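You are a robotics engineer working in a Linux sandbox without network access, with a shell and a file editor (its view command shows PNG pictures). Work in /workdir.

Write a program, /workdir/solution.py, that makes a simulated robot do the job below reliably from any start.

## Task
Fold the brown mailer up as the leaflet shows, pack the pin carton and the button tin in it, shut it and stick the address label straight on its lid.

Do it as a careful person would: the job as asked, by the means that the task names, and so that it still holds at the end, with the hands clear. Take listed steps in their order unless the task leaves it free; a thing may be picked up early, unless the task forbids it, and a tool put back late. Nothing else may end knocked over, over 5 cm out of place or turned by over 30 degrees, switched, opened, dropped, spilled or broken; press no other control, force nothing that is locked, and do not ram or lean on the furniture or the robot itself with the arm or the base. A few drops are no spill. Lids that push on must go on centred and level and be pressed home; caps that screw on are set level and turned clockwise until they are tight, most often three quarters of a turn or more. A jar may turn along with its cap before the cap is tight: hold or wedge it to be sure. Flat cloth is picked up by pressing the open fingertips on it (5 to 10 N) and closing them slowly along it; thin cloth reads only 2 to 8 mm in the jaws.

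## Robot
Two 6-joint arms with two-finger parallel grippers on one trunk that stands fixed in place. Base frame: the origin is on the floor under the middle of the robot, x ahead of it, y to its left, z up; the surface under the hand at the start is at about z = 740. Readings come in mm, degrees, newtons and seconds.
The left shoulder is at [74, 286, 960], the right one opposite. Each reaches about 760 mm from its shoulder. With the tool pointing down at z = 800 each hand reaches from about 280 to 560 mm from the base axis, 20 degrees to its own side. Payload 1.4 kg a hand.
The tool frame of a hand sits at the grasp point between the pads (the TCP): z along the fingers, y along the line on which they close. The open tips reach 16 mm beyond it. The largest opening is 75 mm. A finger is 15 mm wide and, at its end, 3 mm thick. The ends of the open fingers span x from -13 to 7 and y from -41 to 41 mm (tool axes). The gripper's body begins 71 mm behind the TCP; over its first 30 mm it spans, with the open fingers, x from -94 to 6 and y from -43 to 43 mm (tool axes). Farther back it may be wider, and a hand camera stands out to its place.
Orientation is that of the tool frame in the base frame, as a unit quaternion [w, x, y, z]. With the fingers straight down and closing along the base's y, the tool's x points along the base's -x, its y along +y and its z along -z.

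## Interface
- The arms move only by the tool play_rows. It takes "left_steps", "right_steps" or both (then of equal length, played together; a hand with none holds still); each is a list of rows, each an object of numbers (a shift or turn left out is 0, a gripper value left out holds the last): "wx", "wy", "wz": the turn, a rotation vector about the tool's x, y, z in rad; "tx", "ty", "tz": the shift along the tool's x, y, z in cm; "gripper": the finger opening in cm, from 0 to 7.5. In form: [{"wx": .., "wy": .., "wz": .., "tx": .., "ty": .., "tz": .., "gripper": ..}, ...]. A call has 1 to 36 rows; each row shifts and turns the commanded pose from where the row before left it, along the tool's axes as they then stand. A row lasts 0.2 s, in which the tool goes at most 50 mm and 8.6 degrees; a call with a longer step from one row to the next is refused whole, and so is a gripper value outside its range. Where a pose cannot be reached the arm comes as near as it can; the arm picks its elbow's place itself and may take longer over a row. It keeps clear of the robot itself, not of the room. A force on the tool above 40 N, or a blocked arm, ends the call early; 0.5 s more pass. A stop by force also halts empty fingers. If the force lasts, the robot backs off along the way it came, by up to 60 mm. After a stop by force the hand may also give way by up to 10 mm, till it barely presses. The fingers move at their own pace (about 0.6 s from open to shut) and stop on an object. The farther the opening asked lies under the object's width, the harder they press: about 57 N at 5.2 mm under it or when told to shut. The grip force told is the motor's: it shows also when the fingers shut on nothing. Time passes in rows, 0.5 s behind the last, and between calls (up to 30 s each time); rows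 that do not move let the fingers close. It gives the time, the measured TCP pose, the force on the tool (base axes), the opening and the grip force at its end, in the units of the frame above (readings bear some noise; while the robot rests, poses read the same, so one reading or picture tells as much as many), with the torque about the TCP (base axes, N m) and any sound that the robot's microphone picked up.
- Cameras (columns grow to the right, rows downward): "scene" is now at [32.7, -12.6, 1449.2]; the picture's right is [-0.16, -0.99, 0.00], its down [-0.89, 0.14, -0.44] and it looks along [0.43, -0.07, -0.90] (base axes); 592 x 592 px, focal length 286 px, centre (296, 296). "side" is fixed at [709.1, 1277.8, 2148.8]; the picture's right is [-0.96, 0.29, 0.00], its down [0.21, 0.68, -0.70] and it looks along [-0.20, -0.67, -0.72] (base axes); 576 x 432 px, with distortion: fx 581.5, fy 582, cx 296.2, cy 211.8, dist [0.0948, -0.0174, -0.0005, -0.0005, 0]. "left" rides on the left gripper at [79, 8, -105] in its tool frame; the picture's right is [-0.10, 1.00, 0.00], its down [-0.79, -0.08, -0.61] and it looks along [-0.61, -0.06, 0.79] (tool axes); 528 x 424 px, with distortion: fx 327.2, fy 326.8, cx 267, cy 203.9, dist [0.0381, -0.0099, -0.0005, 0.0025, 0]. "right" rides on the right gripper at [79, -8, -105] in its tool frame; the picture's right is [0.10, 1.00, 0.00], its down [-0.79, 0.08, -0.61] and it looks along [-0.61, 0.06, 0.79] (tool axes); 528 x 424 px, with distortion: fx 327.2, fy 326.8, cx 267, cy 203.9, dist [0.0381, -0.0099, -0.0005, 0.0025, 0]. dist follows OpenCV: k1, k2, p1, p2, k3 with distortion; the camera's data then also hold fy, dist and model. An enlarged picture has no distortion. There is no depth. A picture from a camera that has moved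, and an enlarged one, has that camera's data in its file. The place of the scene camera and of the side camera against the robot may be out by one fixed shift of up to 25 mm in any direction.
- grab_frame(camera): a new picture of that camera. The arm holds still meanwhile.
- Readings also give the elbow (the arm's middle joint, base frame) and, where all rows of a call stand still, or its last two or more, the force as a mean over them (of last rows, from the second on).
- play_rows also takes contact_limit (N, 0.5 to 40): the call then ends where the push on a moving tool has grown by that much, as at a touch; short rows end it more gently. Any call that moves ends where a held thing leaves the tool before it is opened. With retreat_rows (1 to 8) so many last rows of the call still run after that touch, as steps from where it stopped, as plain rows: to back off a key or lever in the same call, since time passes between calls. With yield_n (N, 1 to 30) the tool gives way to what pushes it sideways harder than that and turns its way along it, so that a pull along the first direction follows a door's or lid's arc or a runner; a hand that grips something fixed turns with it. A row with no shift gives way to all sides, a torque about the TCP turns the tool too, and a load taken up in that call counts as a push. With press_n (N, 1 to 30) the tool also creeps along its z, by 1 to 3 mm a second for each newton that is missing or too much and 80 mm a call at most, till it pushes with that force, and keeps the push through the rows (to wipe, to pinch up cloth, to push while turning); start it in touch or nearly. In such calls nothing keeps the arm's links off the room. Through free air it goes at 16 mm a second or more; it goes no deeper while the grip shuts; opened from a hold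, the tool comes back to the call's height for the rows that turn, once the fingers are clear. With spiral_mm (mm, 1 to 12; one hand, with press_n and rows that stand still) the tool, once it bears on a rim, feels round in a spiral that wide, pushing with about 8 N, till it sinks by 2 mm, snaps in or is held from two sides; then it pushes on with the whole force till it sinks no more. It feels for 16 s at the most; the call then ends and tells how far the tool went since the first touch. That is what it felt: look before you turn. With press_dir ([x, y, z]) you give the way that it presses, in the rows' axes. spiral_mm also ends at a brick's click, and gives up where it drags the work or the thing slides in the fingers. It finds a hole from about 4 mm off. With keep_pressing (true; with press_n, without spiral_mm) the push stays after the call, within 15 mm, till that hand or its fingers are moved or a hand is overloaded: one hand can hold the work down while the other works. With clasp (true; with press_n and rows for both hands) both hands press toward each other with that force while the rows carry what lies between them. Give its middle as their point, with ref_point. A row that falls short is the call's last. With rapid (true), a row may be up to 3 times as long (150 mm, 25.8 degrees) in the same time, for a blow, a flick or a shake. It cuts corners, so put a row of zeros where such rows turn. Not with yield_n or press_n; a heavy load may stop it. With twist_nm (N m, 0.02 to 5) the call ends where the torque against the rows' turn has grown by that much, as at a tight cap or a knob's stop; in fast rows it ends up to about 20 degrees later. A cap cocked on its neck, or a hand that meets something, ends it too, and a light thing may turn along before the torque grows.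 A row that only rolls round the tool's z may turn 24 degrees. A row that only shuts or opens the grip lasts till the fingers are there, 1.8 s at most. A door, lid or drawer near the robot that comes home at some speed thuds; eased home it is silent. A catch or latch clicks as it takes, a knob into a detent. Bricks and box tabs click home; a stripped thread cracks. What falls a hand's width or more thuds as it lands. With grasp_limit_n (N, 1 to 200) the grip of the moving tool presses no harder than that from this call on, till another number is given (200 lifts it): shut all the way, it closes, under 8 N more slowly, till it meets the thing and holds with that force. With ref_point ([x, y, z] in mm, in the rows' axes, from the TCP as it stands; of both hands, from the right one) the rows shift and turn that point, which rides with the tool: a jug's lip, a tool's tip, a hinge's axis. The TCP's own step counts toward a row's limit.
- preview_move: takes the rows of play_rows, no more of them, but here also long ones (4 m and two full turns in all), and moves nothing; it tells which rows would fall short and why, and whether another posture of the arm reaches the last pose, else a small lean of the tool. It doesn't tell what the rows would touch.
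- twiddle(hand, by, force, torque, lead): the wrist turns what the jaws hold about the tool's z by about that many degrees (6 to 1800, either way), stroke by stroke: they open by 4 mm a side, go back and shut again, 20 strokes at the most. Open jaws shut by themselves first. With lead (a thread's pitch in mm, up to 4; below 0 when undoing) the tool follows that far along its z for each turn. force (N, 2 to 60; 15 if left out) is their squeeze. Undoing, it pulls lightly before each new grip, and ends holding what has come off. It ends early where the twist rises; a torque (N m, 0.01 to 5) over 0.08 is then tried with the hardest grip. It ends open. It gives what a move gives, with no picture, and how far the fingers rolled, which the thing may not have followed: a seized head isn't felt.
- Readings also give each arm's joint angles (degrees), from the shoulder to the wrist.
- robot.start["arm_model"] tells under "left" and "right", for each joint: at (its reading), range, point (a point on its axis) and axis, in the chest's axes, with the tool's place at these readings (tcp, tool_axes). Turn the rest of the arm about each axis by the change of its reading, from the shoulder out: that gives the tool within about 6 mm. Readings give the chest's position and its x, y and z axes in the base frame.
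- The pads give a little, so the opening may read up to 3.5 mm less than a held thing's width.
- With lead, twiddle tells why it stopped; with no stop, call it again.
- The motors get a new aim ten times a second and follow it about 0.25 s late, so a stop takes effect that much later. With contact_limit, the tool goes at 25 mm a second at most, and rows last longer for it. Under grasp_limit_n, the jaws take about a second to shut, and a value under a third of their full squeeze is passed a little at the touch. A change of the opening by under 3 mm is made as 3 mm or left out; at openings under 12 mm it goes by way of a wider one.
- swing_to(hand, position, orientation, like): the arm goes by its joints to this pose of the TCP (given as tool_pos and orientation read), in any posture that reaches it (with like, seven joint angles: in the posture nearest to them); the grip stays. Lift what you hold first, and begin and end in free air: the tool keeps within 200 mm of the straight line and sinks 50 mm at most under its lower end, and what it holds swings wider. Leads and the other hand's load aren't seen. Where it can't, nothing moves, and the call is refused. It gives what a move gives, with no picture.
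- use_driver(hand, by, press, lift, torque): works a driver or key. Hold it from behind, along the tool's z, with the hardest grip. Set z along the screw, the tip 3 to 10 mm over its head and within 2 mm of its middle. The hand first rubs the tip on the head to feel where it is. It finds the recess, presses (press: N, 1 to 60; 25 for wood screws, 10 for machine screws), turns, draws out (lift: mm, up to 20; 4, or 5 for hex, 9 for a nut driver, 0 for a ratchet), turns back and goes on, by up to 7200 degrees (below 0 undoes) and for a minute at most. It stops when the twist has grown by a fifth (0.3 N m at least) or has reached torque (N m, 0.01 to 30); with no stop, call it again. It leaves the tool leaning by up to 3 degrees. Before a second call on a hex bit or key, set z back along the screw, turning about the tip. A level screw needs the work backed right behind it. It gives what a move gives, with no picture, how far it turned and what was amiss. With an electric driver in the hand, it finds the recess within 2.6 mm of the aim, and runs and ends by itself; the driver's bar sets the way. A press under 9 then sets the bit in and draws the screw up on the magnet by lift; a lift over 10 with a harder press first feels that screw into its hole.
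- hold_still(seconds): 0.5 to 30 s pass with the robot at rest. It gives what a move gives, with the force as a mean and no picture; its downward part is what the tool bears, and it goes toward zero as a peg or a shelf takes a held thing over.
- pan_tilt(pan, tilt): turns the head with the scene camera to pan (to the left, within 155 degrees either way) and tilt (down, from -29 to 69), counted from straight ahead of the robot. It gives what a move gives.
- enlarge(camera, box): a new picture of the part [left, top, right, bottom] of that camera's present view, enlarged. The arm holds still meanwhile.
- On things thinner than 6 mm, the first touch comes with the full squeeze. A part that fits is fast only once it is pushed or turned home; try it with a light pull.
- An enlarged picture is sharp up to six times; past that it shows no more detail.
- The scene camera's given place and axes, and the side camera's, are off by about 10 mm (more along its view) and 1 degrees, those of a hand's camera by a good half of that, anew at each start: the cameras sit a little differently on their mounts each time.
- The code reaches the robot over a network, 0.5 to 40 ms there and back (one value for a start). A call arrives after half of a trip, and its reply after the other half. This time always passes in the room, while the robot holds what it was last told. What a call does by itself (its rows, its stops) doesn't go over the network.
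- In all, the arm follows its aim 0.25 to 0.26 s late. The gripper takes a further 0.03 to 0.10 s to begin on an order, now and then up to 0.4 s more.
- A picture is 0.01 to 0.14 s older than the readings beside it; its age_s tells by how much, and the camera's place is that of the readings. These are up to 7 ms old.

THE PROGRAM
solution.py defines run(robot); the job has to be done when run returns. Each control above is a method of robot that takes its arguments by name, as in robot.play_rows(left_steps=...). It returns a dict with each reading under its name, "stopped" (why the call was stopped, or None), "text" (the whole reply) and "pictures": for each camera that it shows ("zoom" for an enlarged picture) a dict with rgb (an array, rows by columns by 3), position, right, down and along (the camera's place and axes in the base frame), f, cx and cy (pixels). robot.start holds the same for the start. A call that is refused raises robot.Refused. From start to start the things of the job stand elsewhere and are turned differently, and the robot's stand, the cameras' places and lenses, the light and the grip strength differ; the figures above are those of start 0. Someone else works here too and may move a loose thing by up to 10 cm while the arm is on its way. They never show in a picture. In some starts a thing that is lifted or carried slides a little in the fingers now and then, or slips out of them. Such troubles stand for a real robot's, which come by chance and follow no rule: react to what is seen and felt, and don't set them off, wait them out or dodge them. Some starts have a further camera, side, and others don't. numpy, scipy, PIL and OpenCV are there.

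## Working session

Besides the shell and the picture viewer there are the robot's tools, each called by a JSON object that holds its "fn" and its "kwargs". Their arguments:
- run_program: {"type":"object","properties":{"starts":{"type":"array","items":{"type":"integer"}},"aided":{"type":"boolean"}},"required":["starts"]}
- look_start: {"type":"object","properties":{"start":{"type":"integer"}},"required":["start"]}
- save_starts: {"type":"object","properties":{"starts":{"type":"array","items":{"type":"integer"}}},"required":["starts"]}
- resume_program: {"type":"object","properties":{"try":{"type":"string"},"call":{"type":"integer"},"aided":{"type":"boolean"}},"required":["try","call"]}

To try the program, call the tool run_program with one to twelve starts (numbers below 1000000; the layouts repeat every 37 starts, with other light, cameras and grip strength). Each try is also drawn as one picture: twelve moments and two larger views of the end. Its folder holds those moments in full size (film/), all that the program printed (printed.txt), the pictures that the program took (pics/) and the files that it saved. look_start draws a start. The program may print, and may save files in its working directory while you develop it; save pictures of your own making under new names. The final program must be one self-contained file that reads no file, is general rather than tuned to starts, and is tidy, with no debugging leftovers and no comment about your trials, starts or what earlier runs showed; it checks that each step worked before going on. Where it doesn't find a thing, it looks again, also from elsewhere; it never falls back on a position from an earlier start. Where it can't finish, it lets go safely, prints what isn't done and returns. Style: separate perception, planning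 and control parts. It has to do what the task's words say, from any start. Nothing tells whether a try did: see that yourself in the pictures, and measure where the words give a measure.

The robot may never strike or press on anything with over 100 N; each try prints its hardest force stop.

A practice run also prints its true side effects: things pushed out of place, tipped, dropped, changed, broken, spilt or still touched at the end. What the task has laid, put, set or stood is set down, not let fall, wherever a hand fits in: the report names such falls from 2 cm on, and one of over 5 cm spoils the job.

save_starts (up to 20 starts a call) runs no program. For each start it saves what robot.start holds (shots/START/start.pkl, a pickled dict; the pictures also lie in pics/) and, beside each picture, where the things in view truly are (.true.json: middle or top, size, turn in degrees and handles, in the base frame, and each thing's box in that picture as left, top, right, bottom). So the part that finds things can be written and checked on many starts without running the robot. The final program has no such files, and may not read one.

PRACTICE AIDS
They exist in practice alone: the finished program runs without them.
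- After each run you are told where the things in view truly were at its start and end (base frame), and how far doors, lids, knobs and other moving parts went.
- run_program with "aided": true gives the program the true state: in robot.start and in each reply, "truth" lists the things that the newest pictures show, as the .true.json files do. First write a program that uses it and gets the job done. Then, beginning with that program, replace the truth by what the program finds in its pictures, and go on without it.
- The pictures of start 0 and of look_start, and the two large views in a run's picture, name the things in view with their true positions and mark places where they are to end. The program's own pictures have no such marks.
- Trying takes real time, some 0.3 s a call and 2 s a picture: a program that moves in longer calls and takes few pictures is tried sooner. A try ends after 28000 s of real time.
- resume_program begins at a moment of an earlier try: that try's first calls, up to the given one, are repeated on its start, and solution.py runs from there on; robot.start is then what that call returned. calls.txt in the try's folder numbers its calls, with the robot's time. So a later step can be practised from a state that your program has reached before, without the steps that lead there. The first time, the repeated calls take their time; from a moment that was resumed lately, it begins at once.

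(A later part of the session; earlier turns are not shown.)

```bash
cd /workdir && cat src/h_job.py
```

```text
# =========================================================================== control: the job

class Job:
    """Does the steps one after the other, and looks after each whether it has worked."""

    def __init__(self, robot):
        self.motion, self.world = Motion(robot), World()
        self.arms = self.motion.arms
        self.planner = Planner(self.world, self.arms)
        self.hands = Hands(self.motion, Eyes(robot, self.arms), self.planner)
        self.lookout = Lookout(self.hands)
        self.packed = []  # the corners of the items in the mailer, against its base
        self.tried = 0  # strokes made so far for the step in hand

    @property
    def mailer(self):
        return self.world.mailer

    def slide(self, route):
        """Slide the mailer along a route, as far as the hands can go; where they get nowhere is shunned from then on."""
        before, (plan, place) = self.mailer, self.planner.tow(route)
        if plan:
            done = self.hands.perform(plan)
        else:
            strokes, place = self.planner.drag(route)
            if not strokes:
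                self.planner.shunned.extend(route[1:])
                return
            done = self.hands.drag(strokes)
        if done:
            self.world.mailer = self.mailer.but(place)
        self.lookout.look()
        if self.mailer.offset(before) < 5:
            self.planner.shunned.append(route[-1])

    def attempts(self, count):
        """Count some attempts, with more and more liberty to do things in another way."""
        for attempt in range(count):
            self.planner.whim = 5 * attempt
            yield attempt

    def prepare(self, what, ways, **options):
        """A plan for one of the strokes that ways gives, the mailer being slid to where it can be made."""
        self.planner.shunned.clear()
        for _ in range(10):
            strokes, holds = ways()
            plan = self.planner.here(strokes, holds, **options)
            if plan:
                return plan
            route = self.planner.route(strokes, holds, 24, **options)
            if route is None:
                break
            self.slide(route)
            self.planner.whim += 3
        raise Trouble("there is no room on the table for " + what)

    def level(self):
        """A mailer that has tipped onto its lid is patted down; if it tips again, its back wall is folded further."""
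        for attempt in range(3):
            if self.mailer["rear"] > 4:
                self.hands.perform(self.prepare("setting the mailer down", lambda: (
                    wall_pushes(self.mailer.but(rear=0), "back", 100) if attempt else (pats(self.mailer), None))))
                self.lookout.look()

    def achieve(self, what, done, ways, tries=6):
        """Repeat the strokes that ways gives until done says so."""
        for self.tried in self.attempts(tries):
            self.level()
            if done():
                return
            self.hands.perform(self.prepare(what, ways))
            self.lookout.look()
        if not done():
            raise Trouble(what + " did not work")

    def set_up(self):
        self.lookout.calibrate()
        self.lookout.survey()
        self.lookout.look()

    def lay_out(self):
        """Turn the flat mailer so that its front is about towards the robot; later steps slide it on as they need."""
        for _ in self.attempts(6):
            route = self.planner.route(front_folds(self.mailer.but(front=45), [59]))
            if route is None or norm((route[-1] - route[0]) * [1, 1, 3]) < 70:
                return
            self.slide(route)

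    def raise_walls(self):
        """The back wall is half raised first, as a low lid tips the mailer and an upright one is in the hands' way."""
        def lift(name, least):
            self.achieve(f"lifting the {name} wall", lambda: self.mailer[name] > least,
                         lambda: (lifts(self.mailer, name, self.tried), None), 8)

        def push(name, least, top):
            self.achieve(f"folding the {name} wall", lambda: self.mailer[name] > least,
                         lambda: wall_pushes(self.mailer, name, top + min(2 * self.tried, 7)))
        lift("back", 27)
        lift("front", 39)
        self.achieve("folding the front wall", lambda: self.mailer["front"] > 62, lambda: (front_folds(self.mailer), None), 4)
        push("back", 42, 100)
        push("front", 75, 149)
        push("back", 83, 149)

    def turn_ears(self):
        """A wall that has been bent back is folded again, as long as no ear is in the way of that."""
        def ways():
            if self.mailer[wall] < 70 and all(self.mailer[f"{wall}_ear{each}"] < 20 for each in "LR"):
                return wall_pushes(self.mailer, wall, 149)
            return ear_pushes(self.mailer, ear)
        for letter, wall in product("RL", ("back", "front")):
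            ear = f"{wall}_ear{letter}"
            self.achieve("turning an ear in", lambda: self.mailer[ear] > 68, ways, 6)

    def close_sides(self):
        for letter in "LRLR":
            if not self.mailer.side_is_home(letter):
                self.close_side(letter)

    def close_side(self, letter):
        """A side that looks closed, but whose tabs were not heard to click, is pressed twice more."""
        def done():
            return self.mailer.side_is_home(letter) and (self.motion.clicks > clicks or len(pressings) > 1)

        def ways():
            for ear in ("back_ear" + letter, "front_ear" + letter):
                if self.mailer[ear] < 58:
                    strokes, holds = ear_pushes(self.mailer, ear)
                    if strokes:  # else the rising side has to push it in
                        return strokes, holds
            if self.mailer["outer" + letter] < 32:
                return side_lifts(self.mailer, letter)
            lean = self.mailer["back"] + self.mailer["lid"] / 2
            loose = not any(map(self.mailer.side_is_home, "LR"))
            if loose and not 84.5 < lean < 90 and not {self.tried - 2, self.tried - 1} <= settings:
                settings.add(self.tried)
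                return back_settings(self.mailer)
            if self.mailer.side_is_home(letter):
                pressings.add(self.tried)
            return roll_overs(self.mailer, letter)
        settings, pressings, clicks = set(), set(), self.motion.clicks
        self.achieve("closing a side", done, ways, 10)

    def pack(self, name, x, squeeze):
        """Set an item down in the mailer, x to the right of its middle, holding it with a force of squeeze."""
        def picks(arm):
            plans = {pitch: self.planner.here(item_picks(self.mailer, things[name], pitch, squeeze), spare=[name], arms=[arm])
                     for pitch in ITEM_PITCHES}
            return {pitch: plan for pitch, plan in plans.items() if plan}

        def ways():
            for pitch in pitches:
                drops.update(dict.fromkeys(item_drops(self.mailer, name, item_grip(pitch), squeeze, x), pitch))
            return list(drops), None

        def in_place(arm):
            return confirmed or self.lookout.still_at(arm, name, things[name].T)

        things = self.world.things
        for attempt in self.attempts(10):
            before, drops = things[name], {}
            self.lookout.find_item(name)
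            confirmed = attempt > 0 and gap(before.T, things[name].T)[0] < 5
            if self.mailer.holds(things[name]):
                item = things.pop(name)
                self.packed.append(apply(inverse(self.mailer.base) @ item.T, item.outline))
                return
            arm = max(self.arms, key=lambda arm: len(picks(arm)))
            pitches = list(picks(arm))
            if pitches:
                drop = self.prepare("packing", ways, spare=ITEMS, arms=[arm])
                self.hands.make_way(arm, self.mailer.base @ drop.stroke.poses)
                pick = picks(arm).get(drops[drop.stroke])
                if pick and self.hands.perform(pick, check=in_place):
                    self.transfer(name, pick, x, squeeze)
            elif attempt % 2 == 0 and norm((self.mailer.place - self.planner.HANDY)[:2]) > 130:  # it may be in the hand's way
                route = self.planner.route(item_drops(self.mailer, name, item_grip(ITEM_PITCHES[1]), squeeze, x), away=80)
                if route is not None:
                    self.slide(route)
            else:
                plan, shift = self.planner.fetch(name)
                if self.hands.perform(plan, check=in_place):
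                    things[name] = things[name].at(frame(shift) @ things[name].T)
        raise Trouble(f"packing the {name} did not work")

    def transfer(self, name, pick, x, squeeze):
        """Carry an item that has been picked up into the mailer; if that cannot be done, put it back."""
        arm, base, item = pick.arm, self.mailer.base, self.world.things.pop(name)
        grip = inverse(item.T) @ base @ pick.stroke.work[-1].pose
        try:
            self.set_down(arm, name, grip, x, squeeze)
            T = arm.pose @ inverse(grip)
            item = item.at(level_frame([*T[:2, 3], bearing(T[:3, 0])], item.T[2, 3]))
        except Trouble:
            self.hands.carry(arm, base @ pick.stroke.poses[-1], item_load(name, grip))
            self.motion.follow(arm, pick.stroke.work[::-1], base)
        finally:
            self.world.things[name] = item
        self.hands.busy.discard(arm)

    def set_down(self, arm, name, grip, x, squeeze):
        """Lower a held item into the mailer and let go of it, unless it slips out on the way."""
        def holding():
            return abs(arm.opening - ITEMS[name][1]) < 6

        def planned(grip):
            return self.planner.here(item_drops(self.mailer, name, grip, squeeze, x, floor), spare=ITEMS, arms=[arm])

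        floor = ITEM_HEIGHT * any((corners[:, 0] * np.sign(x)).max() > 4 for corners in self.packed)
        for _ in range(4):
            plan = planned(grip)
            if not (holding() and plan):
                break
            self.hands.make_way(arm, self.mailer.base @ plan.stroke.poses)
            arrived = self.hands.carry(arm, self.mailer.base @ plan.stroke.poses[0], item_load(name, grip))
            if arrived and self.hands.mailer_stays(arm):
                drop = (planned(self.lookout.grip_on(arm, name, grip)) or plan).stroke
                if holding() and self.motion.follow(arm, [step._replace(opening=0) for step in drop.work], self.mailer.base):
                    self.hands.finish(arm, drop)
                    return
        if arm.opening > 8:
            raise Trouble(f"the {name} cannot be set down")

    def fold_wing(self, letter):
        self.achieve("folding a wing", lambda: self.mailer["wing" + letter] > 90 - 2 * self.tried,
                     lambda: (wing_folds(self.mailer, letter), wall_holds(self.mailer, self.mailer)), 4)

    def fold_tuck(self):
        """The tuck flap is to keep enough of its fold to be guided in, and enough spring to keep the lid shut."""
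        self.achieve("folding the tuck flap", lambda: self.mailer["tuck"] > 57 - self.tried,
                     lambda: tuck_folds(self.mailer, 112 + 3 * self.tried))

    def shut_lid(self):
        def ways():
            if self.mailer["lid"] > 63 and self.mailer["tuck"] > 85:
                return lid_presses(self.mailer), None
            return lid_raisings(self.mailer) if self.mailer["lid"] > 30 else tuck_ins(self.mailer)
        self.achieve("shutting the lid", lambda: self.mailer["lid"] > 87, ways, 6)

    def take_label(self, used):
        """Peel the label off its feeder; gives the hand's grip on it and the plan for pressing it on, or None.

        The grip is added to those used, and is rather one that is not among them.
        """
        def picks(arm):
            plans = {grip: self.planner.here(label_picks(self.mailer, label, grip), margin=margin, spare=["feeder"], arms=[arm])
                     for grip in LABEL_GRIPS}
            return {grip: plan for grip, plan in plans.items() if plan}

        def ways():
            for grip, pick in grips.items():
                lays.update(dict.fromkeys(label_lays(self.mailer, grip, pick.stroke.merit - 25 * used.count(grip)), grip))
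            return label_dabs(self.mailer, [(0, 22)]), list(lays)

        def in_place(arm):
            return self.tried > 0 and gap(before, label)[0] < 5 or self.lookout.still_at(arm, "label", label)

        before = self.world.label
        self.lookout.find_label()
        label, lays = self.world.label, {}
        for margin in (0, -4, -7):
            arm = max(self.arms, key=lambda arm: len(picks(arm)))
            grips = picks(arm)
            if len(grips) > 1:
                break
        if not grips:
            raise Trouble("the label is out of reach")
        plan = self.prepare("sticking the label on", ways, arms=[self.planner.other(arm)])
        used.append(lays[plan.hold])
        pick = picks(arm).get(used[-1])
        if pick and (self.hands.perform(pick, check=in_place) or arm.opening < 3):
            return used[-1], plan
        return None

    def lay_label(self, grip, plan):
        """Bring the held label square over its place, lay it on and press it, and let go; False if it is not in the hand."""
        presser, press, arm, lay = plan
        move, load = np.eye(4), TIP + [[-30, 0, LABEL_FREE], [30, 0, LABEL_FREE]]
        for _ in range(3):
            self.hands.make_way(arm, self.mailer.base @ lay.poses)
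            if self.hands.carry(arm, self.mailer.base @ lay.poses[0], load) and self.hands.mailer_stays(arm):
                break
        self.hands.travel(presser, self.planner.vantage(presser, 20))
        for _ in range(5):
            self.motion.follow(arm, [lay.work[1]._replace(exact=False)], move @ self.mailer.base)
            label = self.lookout.label_in(arm, grip)
            if label is None:
                self.hands.back_off(arm)
                return False
            more = squaring(self.mailer, label)
            far, angle = gap(label, more @ label)
            if far < 4 and angle < 2.5:
                break
            move = blend(move, more @ move, 0.8)
        if self.hands.work(arm, lay.work[2:], move):
            pressing = self.hands.begin(presser, press)
            self.hands.finish(arm, lay, move)
            if pressing:
                self.hands.finish(presser, press)
        return True

    def stick_label(self):
        spots, used, taken = list(product((-18, 18), (34, 17, 0, -17, -35))), [], None
        for self.tried in self.attempts(7):
            if self.lookout.label_on_lid() is None:
                try:
                    taken = self.take_label(used)
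                except Trouble:
                    if not taken:  # else it may still cling to a finger
                        raise
                if taken:
                    self.lay_label(*taken)
                self.lookout.look()
            elif self.hands.perform(self.prepare("pressing the label on", lambda: (label_dabs(self.mailer, spots), None))):
                self.lookout.look()
                label = self.lookout.label_on_lid()
                if label is not None and abs(bearing(label[:3, 0])) < 6:
                    return
                break
        raise Trouble("the label does not lie straight on the lid")

    def stand_clear(self):
        self.hands.let_go()
        for arm in self.arms:
            self.hands.go(arm, self.planner.parked(arm))

    def steps(self):
        """What is to be done, in the leaflet's order."""
        return {
            "finding the things": self.set_up,
            "laying the mailer out": self.lay_out,
            "raising the front and back walls": self.raise_walls,
            "turning the ears in": self.turn_ears,
            "closing the sides": self.close_sides,
            "packing the button tin": lambda: self.pack("button tin", 34, 12),
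            "packing the pin carton": lambda: self.pack("pin carton", -32, 6),
            "folding the right wing": lambda: self.fold_wing("R"),
            "folding the tuck flap": self.fold_tuck,
            "folding the left wing": lambda: self.fold_wing("L"),
            "shutting the lid": self.shut_lid,
            "sticking the label on": self.stick_label,
            "seeing that the lid stays shut": self.shut_lid,
        }


def run(robot):
    job, troubles = Job(robot), (Trouble, robot.Refused)
    left = job.steps()
    try:
        for name, step in list(left.items()):
            try:
                step()
            except troubles:
                job.hands.let_go()
                if job.lookout.seen:
                    job.lookout.look()
                step()
            del left[name]
    except troubles as trouble:
        print(f"Stopped: {trouble}. Not done: {', '.join(left)}.")
    try:
        job.stand_clear()
    except troubles as trouble:
        print(f"The hands are not parked: {trouble}.")
```

```bash
cd /workdir && cat src/f_control.py && cat src/g_hands.py
```

```text
# =========================================================================== control: moving the arms

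def eased(lengths):
    """Where, counted in steps of these lengths, a move is after each row if it starts, slows down and ends softly."""
    paces = np.maximum(lengths, 3)
    for i in reversed(range(len(paces) - 1)):
        paces[i] = min(paces[i], paces[i + 1] + 5)
    times = np.r_[0, np.cumsum(np.maximum(lengths / paces, 1))]
    speeds = np.r_[0.2, 0.55, np.ones(int(np.ceil(times[-1])) - 1), 0.6, 0.28, 0.08]
    return np.interp(np.cumsum(speeds) / speeds.sum(), times / times[-1], range(len(times)))


class Motion:
    """Plays joint paths as rows, allowing for the joints' friction, and keeps the arms' state up to date."""

    DRAG = np.radians([0.05, 0.18, 0.15, 0.48, 0.52, 0.5])

    def __init__(self, robot):
        self.robot = robot
        self.arms = [Arm(robot.start, hand) for hand in HANDS]
        self.command = {hand: tool_frame(robot.start, hand) for hand in HANDS}
        self.asked = {arm.hand: arm.opening for arm in self.arms}
        self.lead = {hand: np.zeros(6) for hand in HANDS}
        self.reply = robot.start
        self.clicks = 0  # calls in which the microphone has picked up a click

    def read(self, reply):
        """Take each arm's joint angles from the rounded readings of its joints and of its tool together."""
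        self.reply = reply
        self.clicks += bool(re.search("heard:.*click", reply["text"]))
        for arm in self.arms:
            rough, told = np.radians(reply[arm.hand + "_joint angles"])[JOINTS], tool_frame(reply, arm.hand)
            T, points, axes = linkage(rough, arm.side)
            J = np.vstack([np.cross(axes, T[:3, 3] - points).T / 80, axes.T, np.eye(6)])
            miss = np.r_[(told[:3, 3] - T[:3, 3]) / 80, rotvec(told[:3, :3] @ T[:3, :3].T), np.zeros(6)]
            q = rough + np.linalg.lstsq(J, miss, rcond=None)[0]
            arm.way = np.clip(arm.way + (q - arm.q) / np.radians(0.2), -1, 1)
            arm.q, arm.opening = q, reply[arm.hand + "_gripper_width"]

    def rebase(self, *arms):
        """After a stop the robot's commands lie where the tools are."""
        for arm in arms:
            self.command[arm.hand], self.lead[arm.hand] = tool_frame(self.reply, arm.hand), np.zeros(6)
            self.asked[arm.hand], arm.aim = None, arm.q.copy()

    def trim(self, arm, share):
        """Put a share of a free arm's miss down to the robot's command lying elsewhere than thought."""
        told, aimed = linkage(np.array([arm.q, arm.aim]), arm.side)[0]
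        command, twist = self.command[arm.hand], rotvec(told @ inverse(aimed))
        self.command[arm.hand] = frame(command[:3, 3] + share * (told - aimed)[:3, 3],
                                       rot(share * twist / 2) @ command[:3, :3])

    def row(self, arm, q, opening):
        hand, limit = arm.hand, np.radians(0.3)
        self.lead[hand] = np.clip(self.lead[hand] + 2 * (q - arm.aim), -self.DRAG, self.DRAG)
        goal = linkage(np.clip(q + self.lead[hand], LOW + limit, HIGH - limit), arm.side)[0]
        far, angle = gap(self.command[hand], goal)
        goal = blend(self.command[hand], goal, 1 / max(1, far / 49, angle / 8.4))
        step = inverse(self.command[hand]) @ goal
        self.command[hand], arm.aim = goal, np.array(q)
        row = dict(zip(("wx", "wy", "wz", "tx", "ty", "tz"), map(float, np.r_[rotvec(step), step[:3, 3] / 10])))
        if opening is not None and opening != self.asked[hand]:
            self.asked[hand] = opening
            row["gripper"] = float(np.clip(opening / 10, 0, 7.5))
        return row

    def play(self, tracks, carrying=False, **options):
        """Play for one or both arms a track of (joint readings, opening); False if the robot stopped early.

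        Card that gives way between the fingers ends a call as a lost load does, so the tracks are then taken up again.
        """
        done, count = 0, max(map(len, tracks.values()))
        while done < count:
            size = int(np.ceil((count - done) / np.ceil((count - done) / 36)))
            rows = {arm.hand + "_steps": [self.row(arm, *row) for row in track[done:done + size]]
                    for arm, track in tracks.items()}
            self.read(self.robot.play_rows(**rows, **options))
            text = self.reply["text"]
            if self.reply["stopped"]:
                held = {arm: [(arm.aim, None)] * 2 for arm in self.arms if arm not in tracks}
                emptied = re.search(r"row (\d+).*held thing left", text)
                self.rebase(*self.arms)
                if carrying or not (emptied and held and any(self.play(held, carrying=True) for _ in range(3))):
                    return False
                size = int(emptied[1])
            elif "now the measured" in text or "out of reach" in text:
                self.rebase(*tracks)
                return False
            done += size
        return True

    def glide(self, arm, rows, openings, wait=0, **options):
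        """Play rows of joint readings with a soft start and end; the fingers move by 4 mm or more at a time."""
        opening = arm.opening if self.asked[arm.hand] is None else self.asked[arm.hand]
        table = np.vstack([np.r_[arm.aim, opening], np.c_[rows, np.broadcast_to(openings, len(rows))]])
        poses, track, last = linkage(table[:, :6], arm.side)[0], [], table[-1, -1]
        marks = eased(gap(poses[:-1], poses[1:])[0])
        for *q, wanted in np.transpose([np.interp(marks, range(len(table)), column) for column in table.T]):
            if abs(wanted - opening) >= 4 or abs(wanted - last) < 0.01:
                opening = last if abs(wanted - last) < 4 else wanted
            track.append((q, opening))
        return self.play({arm: track + track[-1:] * round(wait / 0.2)}, **options)

    def settle(self, arm, within=0.9):
        """Correct the command of an arm until its tool is where it was sent; False if something is in its way."""
        most = 12
        for _ in range(3):
            far, angle = gap(arm.aimed, arm.pose)
            if far < within and angle < 0.8:
                break
            if far > most:
                return False
            most = max(5, 0.7 * far)
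            self.trim(arm, 0.9)
            self.lead[arm.hand] = np.clip(self.lead[arm.hand] + (arm.aim - arm.q) / 2, -self.DRAG, self.DRAG)
            self.play({arm: [(arm.aim, None)] * 2})
        return True

    def loaded(self, arm, step, base):
        """The pose to aim at for the tool to stay at a step's pose and to exert its force there."""
        pose = base @ step.pose
        if step.force is None:
            return pose
        q = arm.reach(pose)[0]
        return arm.pose_at(q + arm.GIVE * (arm.levers(q, step.foot) @ base[:3, :3] @ step.force))

    def follow(self, arm, steps, base):
        """Take a hand through steps that are given against base; False if the robot stopped early."""
        poses, openings = [arm.aimed], [arm.opening if self.asked[arm.hand] is None else self.asked[arm.hand]]
        for step, following in zip(steps, steps[1:] + [None]):
            if arm.reach(base @ step.pose)[1] < -3:
                raise Trouble(f"the {arm.hand} arm cannot reach")
            part = between(poses[-1], self.loaded(arm, step, base), step.pace, 6)
            poses += list(part)
            openings += list(np.linspace(openings[-1], step.opening, len(part) + 1)[1:])
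            if following and following.squeeze == step.squeeze and not (step.wait or step.exact):
                continue
            if not self.glide(arm, arm.reach(np.array(poses[1:]))[0], openings[1:], step.wait, grasp_limit_n=step.squeeze):
                return False
            if step.exact and not self.settle(arm):
                return False
            poses, openings = poses[-1:], openings[-1:]
        return True

    def follow_together(self, courses, base):
        """Take both hands through their steps, keeping time with each other."""
        poses = {arm: [arm.aimed] for arm in courses}
        for steps in zip(*courses.values()):
            goals = {arm: self.loaded(arm, step, base) for arm, step in zip(courses, steps)}
            count = max(len(between(poses[arm][-1], goal, steps[0].pace, 6)) for arm, goal in goals.items())
            for arm, goal in goals.items():
                poses[arm] += list(blend(poses[arm][-1], goal, np.arange(1, count + 1) / count))
        return self.play({arm: [(q, None) for q in arm.reach(np.array(each))[0]] for arm, each in poses.items()})


# =========================================================================== control: taking pictures

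class Eyes:
    """Takes views, and keeps what has been learnt about the cameras."""

    def __init__(self, robot, arms):
        self.robot, self.arms = robot, {arm.hand: arm for arm in arms}
        pictures = robot.start["pictures"]
        self.lenses = {name: (each["f"], [each["cx"], each["cy"]], each["rgb"].shape[1::-1]) for name, each in pictures.items()}
        self.fixed = {name: camera_frame(each) for name, each in pictures.items() if name not in HANDS}
        self.balances = {}

    def view(self, camera, points=None, T=None):
        """What a camera sees, enlarged to some points if they are given; T is its frame, if that is known better."""
        arm, (f, middle, size) = self.arms.get(camera), self.lenses[camera]
        low, high = np.zeros(2), np.array(size)
        if T is None:
            T = arm.camera_at(arm.q, arm.way) if arm else self.fixed[camera]
        if points is not None:
            local = apply(inverse(T), points)
            pixels = local[:, :2] / np.maximum(local[:, 2:], 1) * f + middle
            low = np.clip(pixels.min(0), 0, high - 60)
            high = np.clip(pixels.max(0), low + 60, high)
        picture = self.robot.enlarge(camera=camera, box=[int(each) for each in (*low, *high)])["pictures"]["zoom"]
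        balls = [each.balls(each.q + each.strain(each.q), each.opening)[0] for each in self.arms.values()]
        view = View(picture, T, balls, self.balances.get(camera))
        self.balances[camera] = view.balance
        return view


# =========================================================================== control: working with the hands

class Hands:
    """Carries plans out."""

    def __init__(self, motion, eyes, planner):
        self.motion, self.eyes, self.planner = motion, eyes, planner
        self.world, self.arms, self.busy = planner.world, planner.arms, planner.busy

    def way_to(self, arm, goal, opening, load=None):
        """Rows that lead through free air to the joint readings goal; the other arm is parked if it bars the way."""
        try:
            return np.vstack([arm.aim, self.planner.path(arm, goal, opening, load)])
        except Trouble:
            other = self.planner.other(arm)
            if other in self.busy:
                raise
            self.motion.glide(other, self.planner.path(other, self.planner.parked(other), other.opening), other.opening)
            return np.vstack([arm.aim, self.planner.path(arm, goal, opening, load)])

    def travel(self, arm, goal, opening=75):
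        """Take an arm through free air to the joint readings goal."""
        for _ in range(2):
            if np.abs(goal - arm.aim).max() < 1e-3:
                return
            narrow = min(opening, arm.opening)
            rows = self.way_to(arm, goal, narrow)
            if self.motion.glide(arm, np.vstack([rows[1:], goal]), [narrow] * (len(rows) - 1) + [opening]):
                return self.motion.trim(arm, 0.7)
            self.motion.glide(arm, rows[norm(rows - arm.q).argmin()::-1][:4], narrow)
        raise Trouble(f"the {arm.hand} arm is blocked")

    def carry(self, arm, pose, load):
        """Take a hand and the points of its load to a pose; False if the robot stopped on the way."""
        self.busy.add(arm)
        return self.motion.glide(arm, self.way_to(arm, arm.reach(pose)[0], arm.opening, load)[1:], 0, carrying=True)

    def park(self, arm):
        self.travel(arm, self.planner.parked(arm))

    def make_way(self, arm, poses):
        """Park the other arm if it stands where an arm is to go."""
        other = self.planner.other(arm)
        if other not in self.busy and apart(arm.balls(arm.reach(poses)[0], 75), other.standing).min() < 50:
            self.park(other)

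    def go(self, arm, goal):
        self.make_way(arm, arm.pose_at(goal))
        self.travel(arm, goal)

    def back_off(self, arm):
        """Let go, and draw the fingers out."""
        opening = min(75, arm.opening + 16) if arm.opening > 1.2 else 0
        self.busy.discard(arm)
        for _ in range(3):
            self.motion.play({arm: [(arm.aim, opening)] * 3})
            if self.motion.glide(arm, self.planner.way_out(arm), opening):
                return

    def let_go(self):
        for arm in sorted(self.busy, key=lambda arm: -arm.pose[2, 3]):
            self.back_off(arm)

    def work(self, arm, steps, move=np.eye(4)):
        """Follow steps that are given against the mailer's base, displaced by a move, and back off if that fails."""
        done = self.motion.follow(arm, steps, move @ self.world.mailer.base)
        if not done:
            self.back_off(arm)
        return done

    def mailer_stays(self, arm):
        """Glance at the mailer before a hand touches it; False if it has been moved by more than a stroke can allow for."""
        before = self.world.mailer
        views = [self.eyes.view(camera, widened(before.corners, 110)) for camera in islice(self.eyes.fixed, 1)]
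        self.world.mailer = displaced(views + [self.eyes.view(arm.hand)], before)
        return self.world.mailer.offset(before) < 18

    def begin(self, arm, stroke, check=None):
        """Bring a hand to a stroke's first step and, if check agrees there, do its work; if False, the hand is clear."""
        try:
            self.travel(arm, arm.reach(self.world.mailer.base @ stroke.poses[0])[0], stroke.openings[0])
        except Trouble:
            return False
        if check and not check(arm):
            return False
        self.busy.add(arm)
        return self.work(arm, stroke.work[1:])

    def finish(self, arm, stroke, move=np.eye(4)):
        done = self.work(arm, stroke.leave, move)
        self.busy.discard(arm)
        return done

    def perform(self, plan, check=None):
        """Do a stroke, with the other hand holding the mailer or out of the way; False if it was broken off.

        check tells a hand that has come near whether its goal is still in place, if that is not the mailer.
        """
        world, before, (arm, stroke, helper, hold) = self.world, self.world.mailer, plan
        check = check or self.mailer_stays

        def expect(step):
            folds = step.shape.folds if step.shape else {}
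            world.mailer = world.mailer.but(**{name: angle for name, angle in folds.items() if angle != before[name]})

        self.make_way(helper or arm, before.base @ (hold or stroke).poses)
        if hold:
            if not self.begin(helper, hold, check):
                return False
            expect(hold.work[-1])
        pressed = hold and len(hold.footing)
        done = self.begin(arm, stroke, None if pressed else check) and self.finish(arm, stroke)
        if done:
            expect(stroke.leave[-1])
        if hold:
            self.make_way(helper, before.base @ hold.poses)
            self.finish(helper, hold)
            expect(hold.leave[-1])
        world.mailer = world.mailer.but(heel=0)
        return done

    def drag(self, strokes):
        """Slide the mailer under the fingertips of both hands."""
        self.make_way(self.arms[0], self.world.mailer.base @ strokes[self.arms[0]].poses[:3])
        pressing = list(takewhile(lambda arm: self.begin(arm, strokes[arm], self.mailer_stays), self.arms))
        base = self.world.mailer.base

        def catching_up(arm):
            last, rest = strokes[arm].leave[-4:-2]
            lag = (apply(last.pose, TIP) - apply(inverse(base) @ arm.pose, TIP)) * [1, 1, 0]
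            return [last._replace(pose=frame(unit(lag) * min(norm(lag), 30)) @ last.pose), rest]
        done = (len(pressing) == 2 and self.motion.follow_together({arm: strokes[arm].leave[:-3] for arm in pressing}, base)
                and self.motion.follow_together({arm: catching_up(arm) for arm in pressing}, base))
        for arm in pressing:
            if done:
                self.work(arm, strokes[arm].leave[-2:])
            else:
                self.back_off(arm)
        self.busy.clear()
        return done


# =========================================================================== control: looking about

class Lookout:
    """Brings the cameras to where they see something, and keeps the world up to date."""

    def __init__(self, hands):
        self.eyes, self.hands, self.planner, self.world, self.arms = hands.eyes, hands, hands.planner, hands.world, hands.arms
        self.seen = None  # the mailer at the last look

    def watch(self, aside=0):
        """Put both hands where their cameras overlook the mailer."""
        goals = {arm: self.planner.vantage(arm, aside) for arm in self.arms}
        for arm in sorted(goals, key=lambda arm: -apart(arm.balls(goals[arm], 75), self.planner.other(arm).standing)[0]):
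            self.hands.go(arm, goals[arm])

    def overviews(self):
        """Views of the table, first from the fixed cameras and then from the hands as they go over it."""
        for camera in self.eyes.fixed:
            yield self.eyes.view(camera, rectangle(700, 1400) + [500, 0, TABLE])
        for (x, y), arm in product(((430, 330), (430, 80), (300, 480), (560, 400)), self.arms):
            self.hands.go(arm, self.planner.looks_down(arm, np.array([x, y * arm.side, TABLE]), (400, 460))[0])
            yield self.eyes.view(arm.hand)

    def find_blank(self):
        """Find the flat mailer in some overview, and make sure of it with the hands' cameras."""
        world = self.world
        for view in self.overviews():
            guess, share = locate([view], Mailer([410, 40, 0]), 270, 180)
            if share > 0.25:
                world.mailer = guess
                self.watch()
                world.mailer = locate([self.eyes.view(hand) for hand in HANDS], guess, 180, 180)[0]
                self.watch()
                if any(self.sight_blank(hand, 90)[1] is not None for hand in HANDS):
                    return
        raise Trouble("the mailer is not to be seen")

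    def sight_blank(self, hand, within):
        """The frame of a hand's camera against the flat mailer, with its covariance."""
        mailer, view = self.world.mailer, self.eyes.view(hand)
        view.T = mailer.base @ inverse(locate([view], mailer, within, 0)[0].base) @ view.T
        spread = camera_by_blank(view, mailer)
        return inverse(mailer.base) @ view.T, spread

    def aligned(self, camera):
        """A view of a fixed camera, with the frame in which it sees the flat mailer at its place."""
        mailer, T = self.world.mailer, self.eyes.fixed[camera]
        for within in (300, 60):
            view = self.eyes.view(camera, widened(mailer.corners, within), T)
            aim_at_blank(view, mailer, within)
            T = view.T
        camera_by_blank(view, mailer)
        return view

    def calibrate(self):
        """Measure the errors of the arms and of the cameras, with the flat mailer as the target, which has to lie still."""
        def bearings():
            return unit(apply(inverse(self.aligned("scene").T), self.world.mailer.corners))

        self.watch()
        for _ in range(3):
            self.find_blank()
            for arm in self.arms:
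                self.hands.park(arm)
            before = bearings()
            self.measure_arms()
            if norm(bearings() - before).max() < 0.0015:
                break
        for camera, told in list(self.eyes.fixed.items()):
            view = self.aligned(camera)
            far, angle = gap(told, view.T)
            if far < 100 and angle < 6 and shares_seen([view], self.world.mailer)["base"] > 0.6:
                self.eyes.fixed[camera] = view.T
            else:  # something is in this camera's way
                del self.eyes.fixed[camera], self.eyes.lenses[camera]

    def measure_arms(self):
        world, sightings = self.world, []
        for arm in self.arms:
            for count, q in enumerate(self.planner.round_trip(arm, apply(world.mailer.base, 50 * EY), 12)):
                self.hands.travel(arm, q)
                camera, spread = self.sight_blank(arm.hand, 90 if count < 4 else 45)
                if spread is not None:
                    sightings.append(Sighting(arm, arm.q, arm.way, camera, spread))
                    if count in (0, 3):
                        world.mailer = calibrate(self.arms, sightings, world.mailer)
            self.hands.park(arm)
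        world.mailer = calibrate(self.arms, sightings, world.mailer)

    def survey(self):
        """Find the table's edge and all that stands on it."""
        views = list(islice(self.overviews(), len(self.eyes.fixed) + 2))
        self.world.edge = find_table_edge(views)
        self.world.things["leaflet"] = find_leaflet(views) or self.world.things["leaflet"]
        self.find_label()
        for name in ITEMS:
            self.find_item(name)

    def spot(self, view, name, near, within):
        view.hide(self.world.things["leaflet"])
        return find_thing(view, name, near, within)

    def find(self, name, z, last, tolerance):
        """Frame of a thing, which is looked for from close by: where it was last seen, then wherever it seems to be."""
        def guesses():
            if last is not None:
                yield np.r_[last[:2, 3], z]
            for view in self.overviews():
                T, error = self.spot(view, name, [420, 0, z], 680)
                if error < 18:
                    yield T[:3, 3]

        for near in guesses():
            arm = self.planner.nearest(near)
            for q in self.planner.looks_down(arm, near, (240, 290)):
                self.hands.go(arm, q)
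                view = self.eyes.view(arm.hand, widened(near[None], 130))
                T, error = self.spot(view, name, near, 150)
                if error < tolerance:
                    fitted, share = fit_thing([view], name, T, [0, 0, 3, 5, 5, 0])
                    if share > 0.6:
                        return fitted if name in ITEMS else T
        raise Trouble(f"the {name} is not to be seen")

    def find_item(self, name):
        world, last = self.world, self.world.things.get(name)
        packed = last is not None and world.mailer.holds(last)
        T = self.find(name, TABLE + ITEM_HEIGHT / 2 + CARD * packed, last and last.T, 16)
        world.things[name] = Prism(T, rectangle(*ITEMS[name]), ITEM_HEIGHT)

    def find_label(self):
        world = self.world
        world.label = self.find("label", TABLE + FEEDER_HEIGHT, world.label, 5)
        world.things["feeder"] = Prism(world.label @ frame([0, 28, -FEEDER_HEIGHT / 2]), rectangle(120, 143), FEEDER_HEIGHT)

    def still_at(self, arm, name, T):
        """Whether a hand that has come near a thing sees it where it was."""
        seen, share = fit_thing([self.eyes.view(arm.hand, widened(T[None, :3, 3], 110))], name, T, [0, 0, 8, 15, 15, 0])
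        far, angle = gap(T, seen)
        return share > 0.6 and far < (9 if name in ITEMS else 16) and angle < 9

    def grip_on(self, arm, name, grip):
        """The tool's frame against the item that it holds, which may have slid between the fingers."""
        view, T = self.eyes.view(arm.hand), arm.pose @ inverse(grip)
        away = np.sign((T - view.T)[:3, 3] @ T[:3, 0])  # the far half of its top mirrors the room
        view.hide(Prism(T @ frame(40 * away * EX), rectangle(90, 70), ITEM_HEIGHT))
        seen, share = fit_thing([view], name, T, [0, 1.5, 0, 8, 1, 2])
        return inverse(seen) @ arm.pose if share > 0.6 else grip

    def label_in(self, arm, grip):
        """Frame of the label that a hand holds over the mailer, or None if it is not there."""
        world, droop = self.world, about((LABEL[1] / 2 - LABEL_FREE) * EY, EX, -6)
        T = arm.pose @ inverse(peeled(0, 0, *grip)) @ droop
        points = widened(np.vstack([world.mailer.corners, T[:3, 3]]), 40)
        views = [self.eyes.view(camera, points) for camera in (self.planner.other(arm).hand, *self.eyes.fixed)]
        box = fit_shape(views, world.mailer, {}, (4, 3, 2))
        T, share = fit_thing(views, "label", T, [3, 1, 8, 8, 5, 3])
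        return world.mailer.base @ inverse(box.base) @ T if share > 0.6 else None

    def label_on_lid(self):
        """Frame of the label against its place on the lid, or None if it is not seen there."""
        seat = self.world.mailer.base @ label_seat(self.world.mailer)
        views = [self.eyes.view(camera, widened(seat[None, :3, 3], 110)) for camera in self.eyes.lenses]
        T, share = fit_thing(views, "label", seat, [0, 0, 8, 15, 15, 2])
        return inverse(seat) @ T if share > 0.6 and gap(seat, T)[0] < 60 else None

    def look(self):
        """See where the mailer is and how it is folded; if it is not made out, look again from elsewhere."""
        world, around, best = self.world, 60, (0.6, None)
        for aside in (0, 20, -25, 35, 0):
            self.watch(aside)
            views = [self.eyes.view(camera, widened(world.mailer.corners, around)) for camera in self.eyes.lenses]
            mailer, share = track(views, self.seen or world.mailer, world.mailer)
            if share > 0.75 and mailer.offset(world.mailer) < 70 and around == 60:
                best = share, mailer
                break
            if share > 0.6:
                best = max(best, (share, mailer), key=lambda each: each[0])
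                world.mailer, around = world.mailer.but(mailer.place), 60
            else:
                world.mailer, around = locate(views, world.mailer, 240, 180)[0], 220 if around == 60 else 60
        if best[1] is None:
            raise Trouble("the mailer cannot be made out")
        self.seen = world.mailer = best[1]
```

```bash
cd /workdir && grep -n "^def \|^[A-Z_]* = " src/e_strokes.py && sed -n '/^def item_grip/,/^def wing_folds/p' src/e_strokes.py && sed -n '/^def wall_holds/,/^def /p' src/e_strokes.py && sed -n '/^def towing/,/^def /p' src/e_strokes.py && sed -n 1,110p src/b_model.py
```

```text
6:EDGES = {"front": list(product((-65, -35, 35, 65), [57.6])), "back": [(-102, 55.5), (102, 55.5)]}
8:EAR_GRIPS = [(x, 38, heading, pitch) for x, heading in ((-124, 0), (124, 180)) for pitch in (46, 50, 53)]
9:GRIPS = {"front": [(x, 32 + pitch / 5, heading, pitch)
15:def sprung_back(degrees):
20:def lowest_corner(pitch, y=0.0):
25:def over_flap(degrees, radius, x=0.0):
30:def presses(mailer, within, force=18):
45:def side_grips(mailer, held=None):
60:def rim_presses(mailer):
72:def with_holds(mailer, strokes, within=150):
83:def firm_spots(mailer):
94:def hovering(poses):
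98:def dragging(poses, force=9):
108:def lid_holds():
118:def handles(mailer, degrees):
125:def towing(grip, moves):
137:def lifts(mailer, name, attempt=0):
177:def front_folds(mailer, tops=(59, 52, 45)):
196:def pats(mailer):
206:def gripped(mailer, name):
211:def pinches(mailer, name, course, way_back, wait=0, press=0):
237:def wall_pushes(mailer, name, top):
272:def sunk(pose, mailer, names):
281:def wall_holds(mailer, held):
287:def back_settings(mailer):
293:def side_lifts(mailer, letter):
303:def pushes(mailer, name, top, spot, wait, berth=20, arch=0, firm=0):
333:def ear_pushes(mailer, name):
346:def roll_overs(mailer, letter):
399:def astride_lid(shape, panel, side, pitch, spot, opening, back=0, **options):
406:def wing_folds(mailer, letter):
436:def lid_grips(mailer):
449:def tuck_folds(mailer, top):
456:def tuck_ins(mailer):
491:def lid_raisings(mailer):
506:def lid_presses(mailer):
518:ITEM_PITCHES = (27, 31, 35)  # slants at which the hand fits between the mailer's front and its lid
521:def item_grip(pitch, heading=0):
526:def item_load(name, grip):
531:def item_picks(mailer, item, pitch, squeeze):
542:def item_drops(mailer, name, grip, squeeze, x, floor=0):
555:def item_slides(mailer, item, shift):
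568:LABEL_FREE = 73  # how far the label stands out of the fingers
570:LABEL_GRIPS = list(product([*range(-50, 51, 10), -45, 45], (1, -1)))
573:def label_grip(along, up, dip, swing, flip):
578:def peeled(length, dip, *grip):
583:def label_picks(mailer, label, grip):
595:def label_seat(mailer):
600:def label_lays(mailer, grip, merit):
615:def squaring(mailer, label):
622:def label_dabs(mailer, spots):
def item_grip(pitch, heading=0):
    """Tool frame, against an item's middle, in which the fingers lie against its long sides."""
    return tool_at(np.array([-5 * cosd(heading), 0, -4.5]), attitude(heading, pitch), lowest_corner(pitch))


def item_load(name, grip):
    """The lower corners of a held item, against the tool."""
    return apply(inverse(grip), rectangle(*ITEMS[name]) - ITEM_HEIGHT / 2 * EZ)


def item_picks(mailer, item, pitch, squeeze):
    """Ways to pick an item up by its long sides."""
    strokes, T = [], inverse(mailer.base) @ item.T
    for heading in (0, 180):
        def at(up, opening, **options):
            return Step(frame(up * EZ) @ T @ item_grip(pitch, heading), opening, squeeze=squeeze, **options)
        work = [at(60, 75), at(24, 75, exact=True), at(0, 75, pace=6, wait=0.2), at(0, 0, wait=1.6)]
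        strokes.append(Stroke(work, [at(22, 0, pace=6)]))
    return strokes


def item_drops(mailer, name, grip, squeeze, x, floor=0):
    """Ways to set a held item down lengthwise in the mailer, on a floor of that height."""
    strokes, width = [], ITEMS[name][1]
    for yaw in (90, -90):
        def at(up, opening=0, aside=0, **options):
            spot = [x - aside * np.sign(x), 2.5 - max(0, up - 70) / 2, CARD / 2 + ITEM_HEIGHT / 2 + floor + up]
            return Step(frame(spot, turn(EZ, yaw)) @ grip, opening or width, squeeze=squeeze, **options)
        work = [at(95), at(66, exact=True), at(10, pace=8), at(-1, pace=3)]
        leave = [at(0, width + 7, 1, wait=0.6), at(24, width + 7, 1, pace=6), at(95, width + 7, 8)]
        strokes.append(Stroke(work, leave, [x, 0, 0], side_panels("R" if x > 0 else "L")))
    return roomy(strokes, mailer)


def item_slides(mailer, item, shift):
    """Ways to slide an item over the table under two fingertips."""
    strokes, T = [], inverse(mailer.base)
    for heading, pitch in product(range(0, 360, 30), (7, 25, 42)):
        def at(share, up, press=0, pull=0, pace=8):
            tip, force = lowest_corner(pitch), press * (pull * unit(shift) - EZ)
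            pose = tool_at(item.T[:3, 3] + share * shift + (ITEM_HEIGHT / 2 + up) * EZ, attitude(heading, pitch), tip)
            return Step(T @ pose, 24, pace, force=T[:3, :3] @ force, foot=tip)
        work = [at(0, 50), at(0, 8)._replace(exact=True), at(0, 0, 4, pace=3), at(0, 0, 4, 0.5), at(1, 0, 4, 0.5), at(1, 0, 4)]
        strokes.append(Stroke(work, [at(1, 0), at(1, 50)]))
    return strokes


LABEL_FREE = 73  # how far the label stands out of the fingers
# How many degrees the fingers point off the label's length, and which of them is on top.
LABEL_GRIPS = list(product([*range(-50, 51, 10), -45, 45], (1, -1)))


def label_grip(along, up, dip, swing, flip):
    """Tool frame, against the flat label, that holds its near end dipping towards the far end."""
    return tool_at(np.array([18 * sind(swing), along, up]), turn(EX, -dip) @ turn(EZ, swing) @ np.c_[flip * EX, -flip * EZ, EY])


def peeled(length, dip, *grip):
    """Tool frame at which so much of the label is off what it sticks to."""
    return label_grip(LABEL[1] / 2 - LABEL_FREE + length * (1 - cosd(dip)), length * sind(dip), dip, *grip)


def label_picks(mailer, label, grip):
    """Ways to lift the end of the label that stands out of its feeder, to shut on it, and to peel it off."""
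    strokes, T = [], inverse(mailer.base) @ label
    for dip in (20, 32, 44, 54, 62):
        def at(length, opening, back=0, **options):
            return Step(T @ peeled(length, dip, *grip) @ frame(-back * EZ), opening, **options)
        work = [at(0, 30, 45), at(0, 30, 18, exact=True), at(0, 30, pace=5, exact=True),
                at(11, 26, pace=3), at(17, 12, pace=2, wait=0.4), at(17, 0, wait=1.2)]
        strokes.append(Stroke(work, [at(length, 0, pace=4) for length in (80, 110)], merit=-abs(dip - 35) / 2))
    return strokes


def label_seat(mailer):
    """Frame of the label on the lid, as on the leaflet."""
    return mailer.folded("lid") @ frame([20, 165.5, -CARD / 2], turn(EX, 180))


def label_lays(mailer, grip, merit):
    """Ways to roll the label onto the lid from its far end on."""
    strokes, rest = [], 28 if np.prod(grip) < -35 else 14  # fingers whose broad side is down let go higher up
    for dip in (24, 32, 40, 48, 56):
        def at(pose, opening=0, shift=(0, 0, 0), **options):
            return Step(label_seat(mailer) @ frame(shift) @ pose @ frame(-grip[1] * opening / 2 * EY), opening, **options)
        first = label_grip(LABEL[1] / 2 - LABEL_FREE * cosd(dip + 6), LABEL_FREE * sind(dip + 6), dip, *grip)
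        work = [at(first, shift=40 * EZ), at(first, shift=7 * EZ, exact=True), at(first, pace=2)]
        work += [at(peeled(length, dip, *grip), pace=4) for length in (60, 40, rest)]
        leave = [at(peeled(rest, dip, *grip), 14, (0, -back, up), pace=pace, wait=wait)
                 for back, up, pace, wait in ((0, 0, 2, 0.8), (24, 0, 2, 0), (50, 30, 8, 0))]
        strokes.append(Stroke(work, leave, (), ["lid"], merit - dip / 2 - abs(grip[0]) / 2 - rest))
    return strokes


def squaring(mailer, label):
    """The move that brings the far edge of a label that is held over the lid level, and square above its place."""
    seat, end = mailer.base @ label_seat(mailer), LABEL[1] / 2 * EY
    shift = (apply(seat, end) - apply(label, end)) * [1, 1, 0]
    return twist_about(apply(label, end), np.r_[np.cross(label[:3, 0], seat[:3, 0]), shift])


def label_dabs(mailer, spots):
    """Ways to press the label on at some spots, one after the other."""
    strokes = []
    for heading, pitch in product(range(0, 360, 20), (15, 30, 45)):
        def at(spot, up, **options):
            pose = tool_at(apply(label_seat(mailer), [*spot, up]), attitude(heading, pitch), lowest_corner(pitch))
            return Step(pose, 0, 6, **options)
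        work = [at(spots[0], 50)]
        for spot in spots:
            work += [at(spot, 8), at(spot, 0), at(spot, 0, force=-7 * EZ, wait=0.2), at(spot, 0), at(spot, 8)]
        strokes.append(Stroke(work[:-2], work[-2:] + [at(spots[-1], 50)], (), ["lid"]))
    return strokes
def wall_holds(mailer, held):
    """Ways to hold the mailer in a shape by a finished side wall, or else by its front wall."""
    kept = mailer.but(front=max(mailer["front"], 86))
    return side_grips(mailer, held) + pinches(mailer, "front", mailer.towards(held, 2), [kept], press=5)


def back_settings(mailer):
def towing(grip, moves):
    """The stroke of a hand that takes hold of the mailer and leads it through some moves."""
    held = grip.work[-1]._replace(pace=10)
    poses = moves @ held.pose
    if held.opening:
        pulls = TABLE_FRICTION * norm(held.force) * unit(np.gradient(poses[:, :3, 3], axis=0))
        tow = [held._replace(pose=pose, force=held.force + pull) for pose, pull in zip(poses, pulls)]
    else:
        tow = [held._replace(pose=frame(1.5 * EZ) @ pose, force=None) for pose in poses]
    return Stroke(grip.work + tow, [step._replace(pose=moves[-1] @ step.pose) for step in grip.leave])


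def lifts(mailer, name, attempt=0):


# =========================================================================== the things of the job

TABLE = 740.0
TABLE_FRICTION = 0.62
CARD = 2.8
CREASE_SPRING = 0.0115  # N mm for each degree and each mm of a crease's length
ITEM_HEIGHT = 17.0
ITEMS = {"pin carton": (90, 52), "button tin": (80, 50)}
LABEL = (60, 85)
FEEDER_HEIGHT = 75.0


def mirrored(half):
    return half + [(-x, y) for x, y in reversed(half)]


def blank_panels():
    """The flat blank, x to its right and y to its back: name -> (parent, point on the crease, outward, outline)."""
    panels = {
        "base": (None, (0, 0), (0, 1), mirrored([(93.3, -54), (93.3, 54)])),
        "front": ("base", (0, -54), (0, -1),
                  mirrored([(3, -101), (8, -104), (11, -111.6), (89.9, -111.6), (89.9, -54)])),
        "back": ("base", (0, 54), (0, 1), mirrored([(89.9, 54), (89.9, 112)])),
        "lid": ("back", (0, 112), (0, 1), mirrored([(82.3, 112), (82.3, 216.6)])),
        "tuck": ("lid", (0, 216.6), (0, 1),
                 mirrored([(77.5, 216.6), (77.5, 247), (75.7, 256), (70.5, 263.5), (63, 267.5), (55, 268.7)])),
    }
    ear = [(89.9, 57.6), (137, 57.6), (140.3, 61), (140.3, 95), (115, 108.7), (89.9, 110.2)]
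    for letter, s in (("R", 1), ("L", -1)):
        sided = {
            "outer": ("base", (93.3, 0), [(93.3, -55.6), (151.2, -55.6), (151.2, 55.6), (93.3, 55.6)]),
            "top": ("outer" + letter, (151.2, 0), [(151.2, -51.5), (158.1, -51.3), (158.1, 51.3), (151.2, 51.5)]),
            "inner": ("top" + letter, (158.1, 0), [(158.1, -51.3), (215.2, -49), (215.2, 49), (158.1, 51.3)]),
            "back_ear": ("back", (89.9, 83), ear),
            "front_ear": ("front", (89.9, -83), [(x, -y) for x, y in reversed(ear)]),
            "wing": ("lid", (82.3, 164), [(82.3, 115.5), (92, 117.1), (100, 121.1), (108, 127.3), (118, 138.6),
                                          (131.4, 158), (131.4, 193.3), (82.3, 210.6)]),
        }
        for name, (parent, (x, y), outline) in sided.items():
            panels[name + letter] = (parent, (s * x, y), (s, 0), [(s * a, b) for a, b in outline][::s])
    return {name: (parent, np.r_[point, 0.0], np.r_[outward, 0.0], np.c_[outline, np.zeros(len(outline))])
            for name, (parent, point, outward, outline) in panels.items()}


PANELS = blank_panels()
HULLS = {name: outline[cv2.convexHull(outline[:, :2].astype(np.float32), returnPoints=False).ravel()]
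         for name, (_, _, _, outline) in PANELS.items()}
BOUNDS = np.stack([np.pad(bounds(hull), ((12 - len(hull), 0), (0, 0)), "edge") for hull in HULLS.values()], 1)


def among(names):
    """For each panel, whether it is one of the names."""
    return np.array([name in names for name in PANELS])


def hanging_on(name):
    """A panel and all that turn with it."""
    return [name] + [each for child in PANELS if PANELS[child][0] == name for each in hanging_on(child)]


def crease_length(name):
    _, _, outward, outline = PANELS[name]
    return np.ptp(outline @ np.cross(outward, EZ))


def side_panels(letter):
    return [name + letter for name in ("outer", "top", "inner", "front_ear", "back_ear")]


def side_at_home(letter):
    """The folds that a side fixes once its tabs are in their slots."""
    return dict(zip(side_panels(letter), (90, 82, 98, 90, 90)), front=90, back=90)


class Mailer:
    """Where the mailer lies (x, y, yaw) and how far each crease is folded (degrees).

    Beside the creases, heel is how far the base is tipped to its right, and rear how far to its back.
    """

    def __init__(self, place, **folds):
        self.place = np.array(place, float)
        self.folds = {**dict.fromkeys([*PANELS, "heel", "rear"], 0.0), **folds}
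        self.base = level_frame(self.place, TABLE + CARD / 2)
        self.known = {"base": about(93.3 * np.sign(self["heel"]) * EX, EY, self["heel"]) @ about(54 * EY, -EX, self["rear"])}

    def __getitem__(self, name):
        return self.folds[name]

    def but(self, place=None, **folds):
        return Mailer(self.place if place is None else place, **{**self.folds, **folds})

    def towards(self, other, count):
        """Shapes that lead in equal steps to another one."""
        return [self.but(**{name: self[name] + (other[name] - self[name]) * (i + 1) / count for name in self.folds})
                for i in range(count)]

    def offset(self, other):
        """How far at most the base's corners lie from those of another mailer."""
        return norm(apply(self.base, HULLS["base"]) - apply(other.base, HULLS["base"])).max()

    def slope(self, name):
        """Degrees between a panel and the table."""
        return np.degrees(np.arccos(np.clip(self.folded(name)[2, 2], -1, 1)))

    def folded(self, name):
        """Frame that takes a panel's points from the flat blank to where they are against the base."""
        if name not in self.known:
```

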